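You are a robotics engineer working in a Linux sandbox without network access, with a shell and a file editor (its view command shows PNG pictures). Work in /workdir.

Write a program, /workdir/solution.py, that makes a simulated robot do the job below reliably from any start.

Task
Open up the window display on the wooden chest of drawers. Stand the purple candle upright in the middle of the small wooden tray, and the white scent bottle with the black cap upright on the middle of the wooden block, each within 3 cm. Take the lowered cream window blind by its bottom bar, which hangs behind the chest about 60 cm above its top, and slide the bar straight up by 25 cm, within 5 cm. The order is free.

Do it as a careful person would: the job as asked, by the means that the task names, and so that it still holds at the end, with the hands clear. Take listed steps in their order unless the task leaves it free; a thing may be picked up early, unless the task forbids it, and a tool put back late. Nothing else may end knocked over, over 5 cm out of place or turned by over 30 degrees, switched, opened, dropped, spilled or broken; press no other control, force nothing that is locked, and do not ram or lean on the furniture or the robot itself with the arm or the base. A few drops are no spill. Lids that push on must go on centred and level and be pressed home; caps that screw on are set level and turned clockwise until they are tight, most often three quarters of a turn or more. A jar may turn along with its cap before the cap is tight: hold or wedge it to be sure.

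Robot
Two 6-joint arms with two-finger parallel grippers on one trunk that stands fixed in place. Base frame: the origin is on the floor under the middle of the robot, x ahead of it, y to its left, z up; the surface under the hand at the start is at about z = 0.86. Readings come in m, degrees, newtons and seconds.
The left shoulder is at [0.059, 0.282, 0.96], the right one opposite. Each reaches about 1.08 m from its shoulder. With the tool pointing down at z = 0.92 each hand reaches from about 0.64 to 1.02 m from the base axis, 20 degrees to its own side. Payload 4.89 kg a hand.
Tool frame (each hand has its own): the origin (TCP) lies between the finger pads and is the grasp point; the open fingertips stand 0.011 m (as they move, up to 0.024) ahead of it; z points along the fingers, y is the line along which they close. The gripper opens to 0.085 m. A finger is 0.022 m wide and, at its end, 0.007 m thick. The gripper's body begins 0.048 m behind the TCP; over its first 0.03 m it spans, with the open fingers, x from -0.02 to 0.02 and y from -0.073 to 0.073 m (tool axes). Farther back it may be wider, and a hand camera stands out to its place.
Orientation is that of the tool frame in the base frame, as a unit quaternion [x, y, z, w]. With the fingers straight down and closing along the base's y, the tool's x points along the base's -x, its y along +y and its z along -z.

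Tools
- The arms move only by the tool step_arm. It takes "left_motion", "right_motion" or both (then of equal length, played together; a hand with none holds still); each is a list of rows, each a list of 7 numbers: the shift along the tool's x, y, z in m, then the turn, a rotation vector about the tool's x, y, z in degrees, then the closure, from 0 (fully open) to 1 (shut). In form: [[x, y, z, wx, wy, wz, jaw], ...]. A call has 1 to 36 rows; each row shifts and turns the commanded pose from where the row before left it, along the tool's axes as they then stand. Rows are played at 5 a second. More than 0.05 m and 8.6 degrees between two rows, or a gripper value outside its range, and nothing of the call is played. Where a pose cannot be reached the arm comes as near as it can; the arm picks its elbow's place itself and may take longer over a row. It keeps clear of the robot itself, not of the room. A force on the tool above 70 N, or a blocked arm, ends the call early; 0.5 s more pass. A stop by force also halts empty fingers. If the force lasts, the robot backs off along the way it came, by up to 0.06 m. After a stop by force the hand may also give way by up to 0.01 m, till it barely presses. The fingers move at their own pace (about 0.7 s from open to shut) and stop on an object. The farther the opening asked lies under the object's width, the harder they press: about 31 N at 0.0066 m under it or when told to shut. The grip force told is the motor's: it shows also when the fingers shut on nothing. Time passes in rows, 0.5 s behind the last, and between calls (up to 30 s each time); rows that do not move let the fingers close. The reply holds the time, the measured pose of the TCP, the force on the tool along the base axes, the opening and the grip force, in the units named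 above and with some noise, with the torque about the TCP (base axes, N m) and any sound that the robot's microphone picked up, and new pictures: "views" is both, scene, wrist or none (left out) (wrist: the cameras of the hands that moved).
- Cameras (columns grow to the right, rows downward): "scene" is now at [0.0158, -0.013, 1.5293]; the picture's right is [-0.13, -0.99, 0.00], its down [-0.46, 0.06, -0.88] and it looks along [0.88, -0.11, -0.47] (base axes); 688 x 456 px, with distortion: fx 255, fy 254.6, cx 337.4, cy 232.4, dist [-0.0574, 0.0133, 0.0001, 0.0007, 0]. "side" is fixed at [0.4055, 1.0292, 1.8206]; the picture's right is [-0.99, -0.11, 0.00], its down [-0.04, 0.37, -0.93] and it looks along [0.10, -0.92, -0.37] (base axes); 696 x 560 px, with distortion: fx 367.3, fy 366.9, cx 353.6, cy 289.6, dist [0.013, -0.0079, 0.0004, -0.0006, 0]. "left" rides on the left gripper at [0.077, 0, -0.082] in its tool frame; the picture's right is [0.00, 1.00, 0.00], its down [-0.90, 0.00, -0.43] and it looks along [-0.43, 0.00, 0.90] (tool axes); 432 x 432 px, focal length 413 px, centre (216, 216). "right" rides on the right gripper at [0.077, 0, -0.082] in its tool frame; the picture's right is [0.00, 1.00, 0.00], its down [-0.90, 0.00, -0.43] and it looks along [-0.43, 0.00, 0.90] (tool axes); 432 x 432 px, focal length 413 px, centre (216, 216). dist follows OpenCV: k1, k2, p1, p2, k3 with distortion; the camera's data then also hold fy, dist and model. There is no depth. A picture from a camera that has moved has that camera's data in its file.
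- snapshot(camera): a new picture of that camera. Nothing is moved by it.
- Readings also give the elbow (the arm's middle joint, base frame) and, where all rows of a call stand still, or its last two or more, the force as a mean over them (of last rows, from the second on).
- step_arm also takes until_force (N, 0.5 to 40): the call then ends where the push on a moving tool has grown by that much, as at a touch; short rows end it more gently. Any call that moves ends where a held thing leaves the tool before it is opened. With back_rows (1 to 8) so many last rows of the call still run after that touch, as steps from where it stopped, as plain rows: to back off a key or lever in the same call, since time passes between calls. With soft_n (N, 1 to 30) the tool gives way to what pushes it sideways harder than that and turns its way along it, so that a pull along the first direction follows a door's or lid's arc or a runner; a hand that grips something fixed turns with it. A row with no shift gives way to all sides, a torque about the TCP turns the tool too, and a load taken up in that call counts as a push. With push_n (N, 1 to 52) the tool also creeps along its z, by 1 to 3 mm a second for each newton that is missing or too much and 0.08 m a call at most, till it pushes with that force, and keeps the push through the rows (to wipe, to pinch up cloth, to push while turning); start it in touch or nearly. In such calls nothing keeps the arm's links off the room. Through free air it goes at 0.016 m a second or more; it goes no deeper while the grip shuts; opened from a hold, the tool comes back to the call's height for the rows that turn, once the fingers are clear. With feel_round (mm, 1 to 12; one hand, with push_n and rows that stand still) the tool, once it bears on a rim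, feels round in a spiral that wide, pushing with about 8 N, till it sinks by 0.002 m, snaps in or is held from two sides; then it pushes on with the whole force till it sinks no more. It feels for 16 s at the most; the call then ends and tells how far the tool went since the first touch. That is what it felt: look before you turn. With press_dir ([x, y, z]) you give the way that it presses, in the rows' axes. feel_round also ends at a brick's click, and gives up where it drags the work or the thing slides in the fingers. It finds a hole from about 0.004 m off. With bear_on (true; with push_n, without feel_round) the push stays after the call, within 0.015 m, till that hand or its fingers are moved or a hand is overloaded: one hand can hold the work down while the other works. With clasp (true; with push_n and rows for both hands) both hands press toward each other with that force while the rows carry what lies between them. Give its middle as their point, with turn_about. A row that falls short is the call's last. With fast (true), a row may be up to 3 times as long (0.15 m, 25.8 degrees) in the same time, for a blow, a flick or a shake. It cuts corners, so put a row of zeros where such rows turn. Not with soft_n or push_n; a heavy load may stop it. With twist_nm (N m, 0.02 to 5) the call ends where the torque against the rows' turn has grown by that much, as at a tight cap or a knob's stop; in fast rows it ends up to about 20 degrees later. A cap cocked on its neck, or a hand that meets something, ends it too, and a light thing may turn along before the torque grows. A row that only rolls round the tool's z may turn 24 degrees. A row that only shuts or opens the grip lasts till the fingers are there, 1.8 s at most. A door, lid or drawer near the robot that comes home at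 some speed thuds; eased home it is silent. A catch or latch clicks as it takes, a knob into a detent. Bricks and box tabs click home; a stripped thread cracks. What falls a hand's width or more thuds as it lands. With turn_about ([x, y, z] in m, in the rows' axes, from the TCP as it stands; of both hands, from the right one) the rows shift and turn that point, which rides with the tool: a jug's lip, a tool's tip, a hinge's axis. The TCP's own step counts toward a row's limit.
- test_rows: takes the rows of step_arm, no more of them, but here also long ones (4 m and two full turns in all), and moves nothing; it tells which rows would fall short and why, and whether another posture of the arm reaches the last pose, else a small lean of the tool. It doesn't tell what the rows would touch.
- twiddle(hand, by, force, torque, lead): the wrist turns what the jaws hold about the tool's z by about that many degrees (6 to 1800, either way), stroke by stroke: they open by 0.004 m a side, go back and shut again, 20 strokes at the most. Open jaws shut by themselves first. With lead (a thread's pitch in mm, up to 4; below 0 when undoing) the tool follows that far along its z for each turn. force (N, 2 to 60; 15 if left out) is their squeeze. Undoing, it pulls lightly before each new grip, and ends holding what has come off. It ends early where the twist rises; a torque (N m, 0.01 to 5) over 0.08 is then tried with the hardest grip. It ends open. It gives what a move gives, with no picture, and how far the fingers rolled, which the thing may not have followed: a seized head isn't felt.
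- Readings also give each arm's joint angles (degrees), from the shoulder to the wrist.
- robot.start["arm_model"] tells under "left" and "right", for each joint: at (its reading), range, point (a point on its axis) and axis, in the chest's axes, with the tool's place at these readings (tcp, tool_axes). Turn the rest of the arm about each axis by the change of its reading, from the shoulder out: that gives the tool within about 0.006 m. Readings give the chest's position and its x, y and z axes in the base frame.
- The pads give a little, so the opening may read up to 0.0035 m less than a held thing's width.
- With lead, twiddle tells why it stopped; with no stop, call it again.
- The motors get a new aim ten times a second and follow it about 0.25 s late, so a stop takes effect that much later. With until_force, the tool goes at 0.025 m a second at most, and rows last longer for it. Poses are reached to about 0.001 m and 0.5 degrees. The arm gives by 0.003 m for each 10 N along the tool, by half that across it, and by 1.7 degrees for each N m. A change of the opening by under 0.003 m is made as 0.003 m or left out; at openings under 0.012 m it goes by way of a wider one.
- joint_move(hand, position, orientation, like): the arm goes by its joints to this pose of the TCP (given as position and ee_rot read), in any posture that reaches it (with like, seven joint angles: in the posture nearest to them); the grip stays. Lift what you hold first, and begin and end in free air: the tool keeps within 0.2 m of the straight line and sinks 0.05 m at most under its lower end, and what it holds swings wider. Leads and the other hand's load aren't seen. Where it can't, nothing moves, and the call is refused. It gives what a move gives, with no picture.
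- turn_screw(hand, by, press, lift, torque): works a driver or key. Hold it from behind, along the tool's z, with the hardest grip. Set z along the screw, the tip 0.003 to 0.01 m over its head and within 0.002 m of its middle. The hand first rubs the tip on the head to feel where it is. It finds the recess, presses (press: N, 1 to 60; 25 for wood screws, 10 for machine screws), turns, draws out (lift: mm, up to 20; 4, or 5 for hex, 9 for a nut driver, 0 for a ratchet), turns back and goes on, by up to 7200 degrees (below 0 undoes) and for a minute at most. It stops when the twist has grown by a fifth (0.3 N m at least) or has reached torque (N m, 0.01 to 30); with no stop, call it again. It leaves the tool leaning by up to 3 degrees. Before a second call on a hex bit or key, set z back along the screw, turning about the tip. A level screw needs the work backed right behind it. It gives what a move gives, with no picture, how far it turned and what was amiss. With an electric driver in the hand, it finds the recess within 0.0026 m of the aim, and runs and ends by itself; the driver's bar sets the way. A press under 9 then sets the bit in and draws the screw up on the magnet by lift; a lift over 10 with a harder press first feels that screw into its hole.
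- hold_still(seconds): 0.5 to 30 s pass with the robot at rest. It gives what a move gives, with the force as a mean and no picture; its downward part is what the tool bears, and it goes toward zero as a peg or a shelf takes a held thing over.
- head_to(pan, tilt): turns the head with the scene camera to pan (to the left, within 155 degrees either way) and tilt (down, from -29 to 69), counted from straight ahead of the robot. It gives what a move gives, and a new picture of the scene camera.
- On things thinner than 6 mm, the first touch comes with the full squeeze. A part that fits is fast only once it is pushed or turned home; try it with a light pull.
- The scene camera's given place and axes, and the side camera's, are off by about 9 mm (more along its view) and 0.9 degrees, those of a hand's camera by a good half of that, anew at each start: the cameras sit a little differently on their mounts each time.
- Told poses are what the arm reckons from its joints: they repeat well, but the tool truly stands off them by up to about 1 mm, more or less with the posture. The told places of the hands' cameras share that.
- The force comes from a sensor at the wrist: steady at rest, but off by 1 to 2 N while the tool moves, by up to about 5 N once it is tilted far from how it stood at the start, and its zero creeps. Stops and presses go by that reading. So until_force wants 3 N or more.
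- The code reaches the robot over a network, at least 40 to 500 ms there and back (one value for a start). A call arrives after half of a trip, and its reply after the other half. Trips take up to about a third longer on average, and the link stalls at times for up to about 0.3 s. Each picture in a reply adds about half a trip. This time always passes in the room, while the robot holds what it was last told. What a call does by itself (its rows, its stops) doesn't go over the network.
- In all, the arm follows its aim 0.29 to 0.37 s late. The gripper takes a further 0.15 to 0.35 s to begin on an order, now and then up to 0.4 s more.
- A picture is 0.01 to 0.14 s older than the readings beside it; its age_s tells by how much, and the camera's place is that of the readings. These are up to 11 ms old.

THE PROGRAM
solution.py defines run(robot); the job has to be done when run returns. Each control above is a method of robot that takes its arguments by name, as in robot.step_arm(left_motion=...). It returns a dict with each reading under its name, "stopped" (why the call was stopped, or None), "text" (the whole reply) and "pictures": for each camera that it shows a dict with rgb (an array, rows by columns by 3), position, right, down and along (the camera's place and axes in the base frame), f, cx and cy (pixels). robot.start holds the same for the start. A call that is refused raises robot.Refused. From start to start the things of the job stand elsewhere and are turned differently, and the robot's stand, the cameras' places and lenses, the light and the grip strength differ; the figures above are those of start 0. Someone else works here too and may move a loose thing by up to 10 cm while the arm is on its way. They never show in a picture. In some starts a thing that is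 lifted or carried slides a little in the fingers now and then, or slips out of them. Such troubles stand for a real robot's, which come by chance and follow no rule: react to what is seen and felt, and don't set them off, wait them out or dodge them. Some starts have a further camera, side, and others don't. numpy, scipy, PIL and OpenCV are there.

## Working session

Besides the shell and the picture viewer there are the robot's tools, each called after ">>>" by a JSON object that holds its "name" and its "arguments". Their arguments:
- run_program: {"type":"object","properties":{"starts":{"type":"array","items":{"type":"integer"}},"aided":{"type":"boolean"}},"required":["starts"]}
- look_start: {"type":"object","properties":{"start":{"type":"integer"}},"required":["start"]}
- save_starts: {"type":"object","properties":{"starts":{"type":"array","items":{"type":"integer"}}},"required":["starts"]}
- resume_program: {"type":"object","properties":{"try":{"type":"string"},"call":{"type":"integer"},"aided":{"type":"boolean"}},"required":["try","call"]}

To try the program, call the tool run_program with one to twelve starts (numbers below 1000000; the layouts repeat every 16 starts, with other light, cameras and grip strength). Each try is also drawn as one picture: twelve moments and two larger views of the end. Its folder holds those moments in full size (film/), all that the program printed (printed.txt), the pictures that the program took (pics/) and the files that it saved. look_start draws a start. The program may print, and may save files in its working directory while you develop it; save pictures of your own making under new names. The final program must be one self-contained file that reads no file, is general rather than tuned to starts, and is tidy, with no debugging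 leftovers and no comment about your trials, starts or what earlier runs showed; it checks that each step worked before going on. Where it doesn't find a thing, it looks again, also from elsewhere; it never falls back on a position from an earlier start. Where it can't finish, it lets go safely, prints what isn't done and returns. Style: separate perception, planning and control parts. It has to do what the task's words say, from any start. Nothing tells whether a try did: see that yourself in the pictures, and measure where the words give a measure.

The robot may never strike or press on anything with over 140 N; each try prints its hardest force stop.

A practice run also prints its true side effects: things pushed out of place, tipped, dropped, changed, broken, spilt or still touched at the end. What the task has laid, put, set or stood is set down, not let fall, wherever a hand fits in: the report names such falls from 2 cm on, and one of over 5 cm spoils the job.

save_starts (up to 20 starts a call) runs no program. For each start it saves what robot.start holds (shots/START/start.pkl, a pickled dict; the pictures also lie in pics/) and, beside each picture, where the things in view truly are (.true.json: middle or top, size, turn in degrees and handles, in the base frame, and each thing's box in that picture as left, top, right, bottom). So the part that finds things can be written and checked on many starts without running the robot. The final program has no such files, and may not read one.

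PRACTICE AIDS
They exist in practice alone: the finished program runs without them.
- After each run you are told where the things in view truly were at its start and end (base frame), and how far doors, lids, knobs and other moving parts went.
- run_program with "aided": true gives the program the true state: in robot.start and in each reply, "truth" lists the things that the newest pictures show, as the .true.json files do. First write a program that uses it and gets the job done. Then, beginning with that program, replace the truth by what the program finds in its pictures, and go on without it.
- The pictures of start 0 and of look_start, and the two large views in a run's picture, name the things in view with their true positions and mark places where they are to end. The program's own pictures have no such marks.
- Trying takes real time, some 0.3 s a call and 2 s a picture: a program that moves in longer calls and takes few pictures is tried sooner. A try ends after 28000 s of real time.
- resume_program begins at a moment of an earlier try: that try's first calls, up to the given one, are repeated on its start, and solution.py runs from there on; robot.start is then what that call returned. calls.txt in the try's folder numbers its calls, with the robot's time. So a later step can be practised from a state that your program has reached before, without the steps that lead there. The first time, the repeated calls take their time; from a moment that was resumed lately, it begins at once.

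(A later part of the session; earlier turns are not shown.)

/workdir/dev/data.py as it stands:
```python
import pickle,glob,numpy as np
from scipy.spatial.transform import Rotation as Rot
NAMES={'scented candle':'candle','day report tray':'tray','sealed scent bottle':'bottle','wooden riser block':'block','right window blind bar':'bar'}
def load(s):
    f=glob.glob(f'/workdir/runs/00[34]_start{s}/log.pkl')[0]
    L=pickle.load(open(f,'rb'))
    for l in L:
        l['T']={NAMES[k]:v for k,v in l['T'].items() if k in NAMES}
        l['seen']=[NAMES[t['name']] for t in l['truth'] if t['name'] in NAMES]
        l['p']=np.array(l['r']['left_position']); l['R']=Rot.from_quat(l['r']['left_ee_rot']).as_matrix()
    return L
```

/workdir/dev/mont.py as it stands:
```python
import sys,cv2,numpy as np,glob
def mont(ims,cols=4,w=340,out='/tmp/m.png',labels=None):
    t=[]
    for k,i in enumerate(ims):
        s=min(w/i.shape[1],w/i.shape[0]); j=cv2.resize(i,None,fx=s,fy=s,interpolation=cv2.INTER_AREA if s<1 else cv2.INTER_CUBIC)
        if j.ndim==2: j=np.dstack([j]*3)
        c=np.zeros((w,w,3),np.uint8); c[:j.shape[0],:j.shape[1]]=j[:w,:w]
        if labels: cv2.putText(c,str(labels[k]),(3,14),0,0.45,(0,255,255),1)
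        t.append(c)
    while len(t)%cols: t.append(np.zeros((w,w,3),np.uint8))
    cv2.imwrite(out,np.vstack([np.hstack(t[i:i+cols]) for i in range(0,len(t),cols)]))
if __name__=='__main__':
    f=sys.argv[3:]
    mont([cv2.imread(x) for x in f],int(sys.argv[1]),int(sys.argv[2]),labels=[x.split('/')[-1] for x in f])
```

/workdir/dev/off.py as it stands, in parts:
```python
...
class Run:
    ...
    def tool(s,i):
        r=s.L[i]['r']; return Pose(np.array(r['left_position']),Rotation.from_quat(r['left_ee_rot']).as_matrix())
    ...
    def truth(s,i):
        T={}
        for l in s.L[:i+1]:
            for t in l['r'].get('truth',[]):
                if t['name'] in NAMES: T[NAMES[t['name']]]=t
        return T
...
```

>>> {"name": "run_program", "arguments": {"starts": [16,17,18,19,20,21], "aided": true}}

```text
start 16: the program ran to its end; ended at 1253 s after 359 calls; force stops 1, the hardest at 73 N; side effects: scent bottle tipped; candle tipped; scent bottle was dropped, not set down; picture: runs/007_start16/film.png
truly, at the start (base frame, m): scented candle middle [0.454, 0.333, 0.902], turned 16.0 degrees; day report tray middle [0.636, 0.242, 0.872], turned 156.0 degrees; sealed scent bottle middle [0.385, 0.129, 0.925], turned -32.0 degrees; wooden riser block middle [0.641, 0.035, 0.905], turned -118.0 degrees; right window blind bar middle [0.719, 0.25, 1.485], slid to 0.0 (shut 0.0, open 0.875); scatter cushion middle [0.518, -0.219, 0.918]
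truly, at the end (base frame, m): scented candle middle [0.475, 0.087, 0.897], turned 1.0 degrees; day report tray middle [0.636, 0.242, 0.872], turned 156.0 degrees; sealed scent bottle middle [0.408, 0.142, 0.887], turned 91.0 degrees; wooden riser block middle [0.641, 0.035, 0.905], turned -118.0 degrees; right window blind bar middle [0.719, 0.25, 1.739], slid to 0.2543 (shut 0.0, open 0.875); scatter cushion middle [0.518, -0.219, 0.918]; wool s drawer middle [0.452, 0.039, 0.728], slid to 0.0 (shut 0.0, open 0.296)
truly, parts that move: right window blind bar slides from 0 (shut) to 875 (open) mm: 0 at the start, 0 to 254.3 on the way, 254.3 at the end; knee s drawer slides from 0 (shut) to 296 (open) mm: 0 at the start, 0 to 0 on the way, 0 at the end; wool s drawer slides from 0 (shut) to 296 (open) mm: 0 at the start, 0 to 0 on the way, 0 at the end; ankle s drawer slides from 0 (shut) to 296 (open) mm: 0 at the start, 0 to 0 on the way, 0 at the end; wool m drawer slides from 0 (shut) to 296 (open) mm: 0 at the start, 0 to 0 on the way, 0 at the end; sport s drawer slides from 0 (shut) to 296 (open) mm: 0 at the start, 0 to 0 on the way, 0 at the end
Setback: injected drop; looking again.
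Setback: injected drop; looking again.
Setback: the bottle isn't where it was; looking again.
Setback: the hand has no room at the bottle; looking again.
Setback: the hand has no room at the bottle; looking again.
Setback: the hand has no room at the candle; looking again.
Setback: the hand has no room at the candle; looking again.
Setback: the hand has no room at the bottle; looking again.
Setback: the hand has no room at the bottle; looking again.
Setback: the hand has no room at the candle; looking again.
Setback: the hand has no room at the candle; looking again.
Setback: the hand has no room at the bottle; looking again.
Setback: the hand has no room at the bottle; looking again.
Setback: the hand has no room at the candle; looking again.
Setback: the hand has no room at the candle; looking again.
Not done: bottle, candle

start 17: the program ran to its end; ended at 449 s after 146 calls; force stops 0; side effects: none; picture: runs/007_start17/film.png
truly, at the start (base frame, m): scented candle middle [0.424, 0.391, 0.902], turned 81.0 degrees; day report tray middle [0.638, 0.382, 0.872], turned 174.0 degrees; sealed scent bottle middle [0.386, 0.27, 0.925], turned -8.0 degrees; wooden riser block middle [0.436, 0.084, 0.905], turned 101.0 degrees; right window blind bar middle [0.719, 0.3, 1.485], slid to 0.0 (shut 0.0, open 0.875); scatter cushion middle [0.518, -0.169, 0.918]
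truly, at the end (base frame, m): scented candle middle [0.641, 0.384, 0.906], turned 160.0 degrees; day report tray middle [0.638, 0.382, 0.872], turned 174.0 degrees; sealed scent bottle middle [0.444, 0.082, 1.015], turned -79.0 degrees; wooden riser block middle [0.436, 0.084, 0.905], turned 101.0 degrees; right window blind bar middle [0.719, 0.3, 1.738], slid to 0.2534 (shut 0.0, open 0.875); scatter cushion middle [0.518, -0.169, 0.918]
truly, parts that move: right window blind bar slides from 0 (shut) to 875 (open) mm: 0 at the start, 0 to 253.4 on the way, 253.4 at the end; knee s drawer slides from 0 (shut) to 296 (open) mm: 0 at the start, 0 to 0 on the way, 0 at the end; wool s drawer slides from 0 (shut) to 296 (open) mm: 0 at the start, 0 to 0 on the way, 0 at the end; ankle s drawer slides from 0 (shut) to 296 (open) mm: 0 at the start, 0 to 0 on the way, 0 at the end; knee m drawer slides from 0 (shut) to 296 (open) mm: 0 at the start, 0 to 0 on the way, 0 at the end; wool m drawer slides from 0 (shut) to 296 (open) mm: 0 at the start, 0 to 0 on the way, 0 at the end; sport s drawer slides from 0 (shut) to 296 (open) mm: 0 at the start, 0 to 0 on the way, 0 at the end
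Setback: injected drop; looking again.
Setback: injected drop; looking again.
The blind is up, the candle stands in the tray and the bottle on the block.

start 18: the program ran to its end; ended at 589 s after 229 calls; force stops 0; side effects: scent bottle tipped; scent bottle was dropped, not set down; sealed scent bottle was let fall 15 cm into its place; picture: runs/007_start18/film.png
truly, at the start (base frame, m): scented candle middle [0.515, 0.324, 0.902], turned 9.0 degrees; day report tray middle [0.69, 0.327, 0.872], turned 97.0 degrees; sealed scent bottle middle [0.474, 0.132, 0.925], turned 56.0 degrees; wooden riser block middle [0.674, 0.136, 0.905], turned 92.0 degrees; right window blind bar middle [0.769, 0.3, 1.485], slid to 0.0 (shut 0.0, open 0.875); scatter cushion middle [0.568, -0.169, 0.918]
truly, at the end (base frame, m): scented candle middle [0.687, 0.329, 0.906], turned 0.0 degrees; day report tray middle [0.691, 0.327, 0.872], turned 97.0 degrees; sealed scent bottle middle [0.499, 0.119, 0.887], turned 114.0 degrees; wooden riser block middle [0.674, 0.136, 0.905], turned 92.0 degrees; right window blind bar middle [0.769, 0.3, 1.737], slid to 0.2522 (shut 0.0, open 0.875); scatter cushion middle [0.568, -0.169, 0.918]
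truly, parts that move: right window blind bar slides from 0 (shut) to 875 (open) mm: 0 at the start, 0 to 252.2 on the way, 252.2 at the end; knee s drawer slides from 0 (shut) to 296 (open) mm: 0 at the start, 0 to 0 on the way, 0 at the end; wool s drawer slides from 0 (shut) to 296 (open) mm: 0 at the start, 0 to 0 on the way, 0 at the end; knee m drawer slides from 0 (shut) to 296 (open) mm: 0 at the start, 0 to 0 on the way, 0 at the end; wool m drawer slides from 0 (shut) to 296 (open) mm: 0 at the start, 0 to 0 on the way, 0 at the end; sport s drawer slides from 0 (shut) to 296 (open) mm: 0 at the start, 0 to 0 on the way, 0 at the end
Setback: injected drop; looking again.
Setback: injected drop; looking again.
Setback: the fingers didn't close on the bottle; looking again.
Setback: the hand has no room at the bottle; looking again.
Setback: the fingers didn't close on the bottle; looking again.
Setback: the bottle isn't where it was; looking again.
Setback: the bottle isn't where it was; looking again.
Setback: the bottle isn't where it was; looking again.
Setback: the hand has no room at the bottle; looking again.
Not done: bottle

start 19: the program ran to its end; ended at 586 s after 193 calls; force stops 0; side effects: candle tipped; candle was dropped, not set down; picture: runs/007_start19/film.png
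truly, at the start (base frame, m): scented candle middle [0.37, 0.284, 0.902], turned -78.0 degrees; day report tray middle [0.64, 0.324, 0.872], turned 11.0 degrees; sealed scent bottle middle [0.484, 0.283, 0.925], turned -11.0 degrees; wooden riser block middle [0.533, 0.123, 0.905], turned 20.0 degrees; right window blind bar middle [0.719, 0.25, 1.485], slid to 0.0 (shut 0.0, open 0.875); scatter cushion middle [0.518, -0.219, 0.918]
truly, at the end (base frame, m): scented candle middle [0.417, 0.438, 0.898], turned 97.0 degrees; day report tray middle [0.644, 0.325, 0.872], turned 13.0 degrees; sealed scent bottle middle [0.535, 0.126, 1.015], turned -172.0 degrees; wooden riser block middle [0.533, 0.123, 0.905], turned 20.0 degrees; right window blind bar middle [0.719, 0.25, 1.736], slid to 0.2516 (shut 0.0, open 0.875); scatter cushion middle [0.518, -0.219, 0.918]; scatter cushion middle [0.518, 0.621, 0.918]; knee s drawer middle [0.452, 0.361, 0.728], slid to 0.0 (shut 0.0, open 0.296)
truly, parts that move: right window blind bar slides from 0 (shut) to 875 (open) mm: 0 at the start, 0 to 251.6 on the way, 251.6 at the end; knee s drawer slides from 0 (shut) to 296 (open) mm: 0 at the start, 0 to 0 on the way, 0 at the end; wool s drawer slides from 0 (shut) to 296 (open) mm: 0 at the start, 0 to 0 on the way, 0 at the end; knee m drawer slides from 0 (shut) to 296 (open) mm: 0 at the start, 0 to 0 on the way, 0 at the end; ankle s drawer slides from 0 (shut) to 296 (open) mm: 0 at the start, 0 to 0 on the way, 0 at the end; wool m drawer slides from 0 (shut) to 296 (open) mm: 0 at the start, 0 to 0 on the way, 0 at the end
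Setback: injected drop; looking again.
Setback: injected drop; looking again.
Setback: the hand has no room at the candle; looking again.
Setback: the hand has no room at the candle; looking again.
Setback: the hand has no room at the candle; looking again.
Setback: the hand has no room at the candle; looking again.
Setback: the hand has no room at the candle; looking again.
Setback: the hand has no room at the candle; looking again.
Setback: the hand has no room at the candle; looking again.
Not done: candle

start 20: the program ran to its end; ended at 1274 s after 442 calls; force stops 2, the hardest at 82 N; side effects: scent bottle tipped; candle tipped; scent bottle was dropped, not set down; scented candle was let fall 5 cm into its place; sealed scent bottle was let fall 15 cm into its place; picture: runs/007_start20/film.png
truly, at the start (base frame, m): scented candle middle [0.455, 0.297, 0.902], turned -160.0 degrees; day report tray middle [0.624, 0.307, 0.872], turned -3.0 degrees; sealed scent bottle middle [0.461, 0.158, 0.925], turned -152.0 degrees; wooden riser block middle [0.649, 0.108, 0.905], turned 16.0 degrees; right window blind bar middle [0.719, 0.25, 1.485], slid to 0.0 (shut 0.0, open 0.875); scatter cushion middle [0.518, -0.219, 0.918]
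truly, at the end (base frame, m): scented candle middle [0.423, 0.307, 0.898], turned -93.0 degrees; day report tray middle [0.624, 0.307, 0.872], turned -3.0 degrees; sealed scent bottle middle [0.447, 0.151, 0.887], turned -112.0 degrees; wooden riser block middle [0.649, 0.108, 0.905], turned 16.0 degrees; right window blind bar middle [0.719, 0.25, 1.733], slid to 0.2482 (shut 0.0, open 0.875); scatter cushion middle [0.518, -0.219, 0.918]; knee s drawer middle [0.452, 0.36, 0.728], slid to 0.0 (shut 0.0, open 0.296); wool s drawer middle [0.452, 0.039, 0.728], slid to 0.0 (shut 0.0, open 0.296)
truly, parts that move: right window blind bar slides from 0 (shut) to 875 (open) mm: 0 at the start, 0 to 248.2 on the way, 248.2 at the end; knee s drawer slides from 0 (shut) to 296 (open) mm: 0 at the start, 0 to 0 on the way, 0 at the end; wool s drawer slides from 0 (shut) to 296 (open) mm: 0 at the start, 0 to 0 on the way, 0 at the end; sport s drawer slides from 0 (shut) to 296 (open) mm: 0 at the start, 0 to 0 on the way, 0 at the end
Setback: injected drop; looking again.
Setback: the candle isn't where it was; looking again.
Setback: injected drop; looking again.
Setback: the bottle isn't where it was; looking again.
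Setback: the candle isn't where it was; looking again.
Setback: the candle isn't where it was; looking again.
Setback: the bottle isn't where it was; looking again.
Setback: the bottle isn't where it was; looking again.
Setback: the candle isn't where it was; looking again.
Setback: the candle isn't where it was; looking again.
Setback: the bottle isn't where it was; looking again.
Setback: the bottle isn't where it was; looking again.
Setback: the candle isn't where it was; looking again.
Setback: the candle isn't where it was; looking again.
Setback: the hand has no room at the bottle; looking again.
Setback: the fingers didn't close on the bottle; looking again.
Not done: bottle, candle

start 21: the program ran to its end; ended at 640 s after 222 calls; force stops 0; side effects: candle tipped; scented candle was let fall 3 cm into its place; picture: runs/007_start21/film.png
truly, at the start (base frame, m): scented candle middle [0.448, 0.339, 0.902], turned 115.0 degrees; day report tray middle [0.653, 0.366, 0.872], turned -175.0 degrees; sealed scent bottle middle [0.464, 0.065, 0.925], turned 47.0 degrees; wooden riser block middle [0.645, 0.075, 0.905], turned -96.0 degrees; right window blind bar middle [0.719, 0.3, 1.485], slid to 0.0 (shut 0.0, open 0.875); scatter cushion middle [0.518, -0.169, 0.918]
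truly, at the end (base frame, m): scented candle middle [0.474, 0.367, 0.898], turned 94.0 degrees; day report tray middle [0.653, 0.366, 0.872], turned -175.0 degrees; sealed scent bottle middle [0.646, 0.066, 1.015], turned -179.0 degrees; wooden riser block middle [0.645, 0.075, 0.905], turned -96.0 degrees; right window blind bar middle [0.719, 0.3, 1.737], slid to 0.2518 (shut 0.0, open 0.875); scatter cushion middle [0.518, -0.169, 0.918]; knee s drawer middle [0.452, 0.41, 0.728], slid to 0.0 (shut 0.0, open 0.296); wool s drawer middle [0.452, 0.089, 0.728], slid to 0.0 (shut 0.0, open 0.296)
truly, parts that move: right window blind bar slides from 0 (shut) to 875 (open) mm: 0 at the start, 0 to 251.8 on the way, 251.8 at the end; knee s drawer slides from 0 (shut) to 296 (open) mm: 0 at the start, 0 to 0 on the way, 0 at the end; wool s drawer slides from 0 (shut) to 296 (open) mm: 0 at the start, 0 to 0 on the way, 0 at the end; knee m drawer slides from 0 (shut) to 296 (open) mm: 0 at the start, 0 to 0 on the way, 0 at the end; sport s drawer slides from 0 (shut) to 296 (open) mm: 0 at the start, 0 to 0 on the way, 0 at the end; wool m drawer slides from 0 (shut) to 296 (open) mm: 0 at the start, 0 to 0 on the way, 0 at the end
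Setback: injected drop; looking again.
Setback: the candle isn't where it was; looking again.
Setback: injected drop; looking again.
Setback: the candle isn't where it was; looking again.
Setback: the candle isn't where it was; looking again.
Setback: the candle isn't where it was; looking again.
Setback: the candle isn't where it was; looking again.
Setback: the candle isn't where it was; looking again.
Setback: the candle isn't where it was; looking again.
Not done: candle
```

```bash
cd /workdir && cat > dev/tr.sh <<'E'
#!/bin/bash
# compact trace: tr.sh run from to
grep -vE "scores|find_stand|hindrance|follow |find_bar|correction|cushions" runs/$1/trace.txt | sed -E "s/ step_arm [0-9.]+//; s/\['left'\] //; s/ \([0-9.]+s\)//; s/stopped in row/ST/; s/\(left hand\): //; s/, /,/g; s/  +/ /g" | cut -c1-190 | awk '/DROPPED/{f=1} f' | sed -n "${2:-1},${3:-60}p"
E
chmod +x dev/tr.sh; dev/tr.sh 007_start16 1 95 | grep -vE "^[0-9]+ \[0.3[45].*1.3[45]"
```

```text
DROPPED candle P([0.5654 0.2647 0.9643] yaw 176 tilt 180 az -118)
PRINT Setback: injected drop; looking again.
35 [0.5659,0.2647,1.1333] F [-0.5,0.3,-0.3] w 0.0848 0.0 q [2,3,0,89,91,90,-1] 
37 PIC 10 [('candle',[0.637,0.228,0.902],90),('bottle',[0.385,0.129,0.925],0)]
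39 PIC 11 [('candle',[0.637,0.228,0.902],90),('bottle',[0.385,0.129,0.925],0)]
 find_loose candle -> P([0.6003 0.2476 0.9034] yaw -158 tilt 91 az -23)
 find_loose bottle -> P([0.3861 0.1309 0.86 ] yaw -32 tilt 0 az 0)
40 [0.5914,0.3337,1.1414] F [-0.2,0.1,-0.1] w 0.0848 0.0 q [-5,4,0,86,90,90,-70] 
41 PIC 12 [('candle',[0.637,0.228,0.902],90),('bottle',[0.385,0.129,0.925],0)]
42 [0.5268,0.2309,1.1411] F [-0.8,-0.3,-0.1] w 0.0848 0.0 q [7,-1,0,91,91,90,7] 
43 PIC 13 [('candle',[0.637,0.228,0.902],90),('bottle',[0.385,0.129,0.925],0)]
44 [0.592,0.1289,1.1419] F [-0.5,0.0,-0.3] w 0.0848 0.1 q [16,14,0,75,88,90,81] 
45 PIC 14 [('candle',[0.637,0.228,0.902],90),('bottle',[0.385,0.129,0.925],0)]
 find_loose candle -> P([0.601 0.2469 0.8993] yaw -14 tilt 85 az -26)
46 [0.5302,0.0385,1.1879] F [0.3,0.5,-0.5] w 0.0848 0.0 q [26,14,0,68,82,90,26] 
47 PIC 15 [('candle',[0.637,0.228,0.902],90),('bottle',[0.385,0.129,0.925],0)]
 find_again block -> P([0.6419 0.0371 0.86 ] yaw 62 tilt 0 az 0)
 choose_plan bottle -> Plan(w 0.055 pick P([0.3861 0.1309 0.947 ] yaw 148 tilt 180 az 0) place P([0.6419 0.0371 1.037 ] yaw 180 tilt 180 az 0) cost 0.0068)
49 [0.3858,0.1316,1.1325] F [0.3,0.5,0.1] w 0.0848 0.1 q [24,-11,0,101,90,90,-8] 
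50 [0.3859,0.1316,1.1327] F [0.3,0.3,-0.6] w 0.0787 0.0 q [24,-10,0,101,90,90,-8] 
51 PIC 16 [('candle',[0.637,0.228,0.902],90),('bottle',[0.385,0.129,0.925],0)]
 find_again bottle -> P([0.3862 0.1291 0.86 ] yaw -32 tilt 0 az 0)
52 [0.3853,0.1303,1.0377] F [-0.3,0.1,-0.1] w 0.0787 0.1 q [24,-9,0,114,105,90,-8] 
53 PIC 17 [('candle',[0.637,0.228,0.902],90),('bottle',[0.385,0.129,0.925],0)]
 find_again bottle -> P([0.3853 0.1288 0.86 ] yaw -32 tilt 0 az 0)
54 [0.3859,0.1295,1.0266] F [-0.5,-0.3,0.1] w 0.0787 0.1 q [24,-8,0,115,107,90,-9] 
55 [0.3859,0.1288,0.9475] F [0.5,0.5,-0.6] w 0.0787 0.2 q [24,-3,0,123,120,90,-8] 
56 [0.3858,0.1287,0.9476] F [0.0,0.1,-0.4] w 0.0549 26.9 q [24,-3,0,123,120,90,-8] 
57 [0.5768,0.0895,1.0592] F [-0.6,0.3,-3.4] w 0.0549 26.7 q [20,15,0,85,100,90,20] 
58 [0.5768,0.0896,1.0592] F [-0.2,0.5,-0.8] w 0.0756 0.1 q [20,15,0,85,100,90,20] 
DROPPED bottle P([0.5768 0.0896 1.0592] yaw -180 tilt 180 az -90)
PRINT Setback: injected drop; looking again.
59 [0.5768,0.0896,1.0592] F [-0.2,0.4,-0.6] w 0.0851 0.1 q [20,15,0,85,100,90,20] 
60 [0.577,0.0905,1.1316] F [-0.4,-0.1,-0.6] w 0.0851 0.1 q [20,14,0,75,90,90,20] 
62 PIC 18 [('candle',[0.637,0.228,0.902],90),('bottle',[0.491,0.122,0.887],90)]
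64 PIC 19 [('candle',[0.637,0.228,0.902],90),('bottle',[0.491,0.122,0.887],90)]
 find_loose candle -> P([0.6006 0.2472 0.9025] yaw -129 tilt 91 az -23)
 find_loose bottle -> P([ 0.5843 -0.0462 0.9633] yaw -111 tilt 73 az -87)
65 [0.5406,-0.0063,1.2231] F [0.1,-0.7,0.0] w 0.0851 0.0 q [30,21,0,54,75,90,-35] 
66 PIC 20 [('candle',[0.637,0.228,0.902],90),('bottle',[0.491,0.122,0.887],90)]
67 [0.4739,-0.1081,1.2219] F [-0.4,0.5,0.0] w 0.0851 0.1 q [40,26,0,46,72,90,40] 
68 PIC 21 [('candle',[0.637,0.228,0.902],90),('bottle',[0.491,0.122,0.887],90)]
69 [0.5214,-0.1799,1.221] F [-0.8,0.4,-0.7] w 0.0851 0.1 q [42,50,0,5,55,90,89] 
70 PIC 22 [('candle',[0.637,0.228,0.902],90),('bottle',[0.491,0.122,0.887],90)]
 find_loose bottle -> None
71 [0.5911,0.334,1.1423] F [-1.3,0.0,-0.6] w 0.0851 0.0 q [-5,4,0,86,90,90,-70] 
72 PIC 23 [('candle',[0.637,0.228,0.902],90),('bottle',[0.491,0.122,0.887],90)]
73 [0.5267,0.2304,1.1406] F [0.0,0.4,-0.1] w 0.0851 0.0 q [7,-1,0,91,90,90,6] 
74 PIC 24 [('candle',[0.637,0.228,0.902],90),('bottle',[0.491,0.122,0.887],90)]
75 [0.5923,0.1285,1.1401] F [-0.1,-0.1,-0.6] w 0.0851 0.0 q [16,14,0,75,89,90,81] 
76 PIC 25 [('candle',[0.637,0.228,0.902],90),('bottle',[0.491,0.122,0.887],90)]
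 find_loose candle -> P([0.5993 0.2462 0.9009] yaw 4 tilt 86 az -25)
77 [0.5302,0.0388,1.1894] F [-0.9,0.5,-0.5] w 0.0851 0.0 q [26,14,0,67,81,90,27] 
78 PIC 26 [('candle',[0.637,0.228,0.902],90),('bottle',[0.491,0.122,0.887],90)]
 find_again block -> P([0.6425 0.0372 0.86 ] yaw 63 tilt 0 az 0)
 plan_laying bottle -> [Plan(w 0.055 pick P([ 0.5884 -0.0971 0.9876] yaw -87 tilt 161 az -111) place P([0.457 0.06 0.8955] yaw 180 tilt 180 az 0) cost 0.0472),Plan(w 0.055 pick P([ 0.5884 -0
 choose_plan bottle -> Plan(w 0.055 pick P([ 0.5884 -0.0971 0.9876] yaw -87 tilt 161 az -111) place P([0.457 0.06 0.8955] yaw 180 tilt 180 az 0) cost 0.0472)
80 [0.5986,-0.07,1.1419] F [-1.0,-0.3,-0.1] w 0.0851 0.1 q [25,28,0,57,86,71,117] 
81 [0.5987,-0.0699,1.1419] F [-0.8,-0.1,-0.2] w 0.0792 0.0 q [25,28,0,57,86,71,117] 
82 [0.5988,-0.0702,1.0728] F [0.1,0.3,0.0] w 0.0792 0.0 q [25,28,0,67,97,71,118] 
83 PIC 27 [('candle',[0.637,0.228,0.902],90),('bottle',[0.491,0.122,0.887],90)]
 find_again bottle -> None
PRINT Setback: the bottle isn't where it was; looking again.
84 [0.5985,-0.0701,1.0728] F [0.0,0.2,0.1] w 0.0851 0.1 q [25,28,0,67,97,71,118] 
85 [0.5987,-0.0701,1.1417] F [-0.4,-0.7,-0.3] w 0.0851 0.1 q [25,28,0,57,87,71,118] 
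87 PIC 28 [('candle',[0.637,0.228,0.902],90),('bottle',[0.491,0.122,0.887],90)]
89 PIC 29 [('candle',[0.637,0.228,0.902],90),('bottle',[0.491,0.122,0.887],90)]
 find_loose candle -> P([0.5993 0.2476 0.9046] yaw -144 tilt 91 az -23)
 find_loose bottle -> P([ 0.5792 -0.0458 0.9644] yaw -105 tilt 72 az -86)
90 [0.5361,-0.0053,1.2237] F [-0.4,0.5,-0.1] w 0.0851 0.0 q [30,20,0,54,74,90,-35] 
91 PIC 30 [('candle',[0.637,0.228,0.902],90),('bottle',[0.491,0.122,0.887],90)]
92 [0.4708,-0.1076,1.2238] F [-0.2,-0.2,0.1] w 0.0851 0.0 q [40,26,0,46,72,90,40] 
93 PIC 31 [('candle',[0.637,0.228,0.902],90),('bottle',[0.491,0.122,0.887],90)]
94 [0.5094,-0.1702,1.2344] F [5.4,-2.1,1.8] w 0.0832 7.3 q [42,40,0,21,64,90,83] ST 9 the force on the tool passed its limit a
95 PIC 32 [('candle',[0.637,0.228,0.902],90),('bottle',[0.491,0.122,0.887],90)]
 find_loose bottle -> None
96 [0.6054,0.33,1.1482] F [-0.9,-0.6,-0.9] w 0.0851 0.1 q [-5,6,0,84,90,90,-72] 
97 PIC 33 [('candle',[0.637,0.228,0.902],90),('bottle',[0.491,0.122,0.887],90)]
98 [0.5257,0.2309,1.1427] F [-0.1,0.9,-0.8] w 0.0851 0.0 q [7,-1,0,91,90,90,7] 
99 PIC 34 [('candle',[0.637,0.228,0.902],90),('bottle',[0.491,0.122,0.887],90)]
100 [0.5899,0.1284,1.143] F [-0.4,0.4,-1.5] w 0.0851 0.0 q [16,13,0,75,88,90,81] 
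101 PIC 35 [('candle',[0.637,0.228,0.902],90),('bottle',[0.491,0.122,0.887],90)]
 find_loose candle -> P([0.6002 0.2465 0.9 ] yaw -10 tilt 86 az -26)
102 [0.5229,0.2458,1.132] F [-0.6,-1.3,-0.8] w 0.0851 0.1 q [5,-2,0,94,92,90,5] 
103 PIC 36 [('candle',[0.637,0.228,0.902],90),('bottle',[0.491,0.122,0.887],90)]
 find_again tray -> P([0.6361 0.244 0.86 ] yaw 157 tilt 0 az 0)
 plan_laying candle -> [Plan(w 0.076 pick P([0.654 0.2202 0.9044] yaw 154 tilt 176 az -26) place P([0.472 0.0865 0.898 ] yaw 90 tilt 180 az -180) cost 0.0467),Plan(w 0.076 pick P([0.654 0.22
 choose_plan candle -> Plan(w 0.076 pick P([0.654 0.2202 0.9044] yaw 154 tilt 176 az -26) place P([0.472 0.0865 0.898 ] yaw 90 tilt 180 az -180) cost 0.0467)
105 [0.6482,0.2228,1.1329] F [-0.3,0.2,-1.0] w 0.0851 0.0 q [5,13,0,78,95,88,-21] 
```

```bash
cd /workdir && cat > /tmp/a.py <<'E'
import sys; sys.path.insert(0,'/workdir/dev')
from off import *
ims=[];lab=[]
for s in range(16,22):
    R=Run(f'007_start{s}')
    ov=[i for i in range(5,len(R.L)) if R.tool(i).pos[2]>1.33 and R.truth(i)['bottle']['tilt']>10][:2]
    for i in ov: ims.append(R.L[i]['pics']['left']['rgb'][...,::-1].copy()); lab.append(f'{s} {i}')
mont(ims,4,432,labels=lab)
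E
python3 /tmp/a.py
```

```text
(no output)
```

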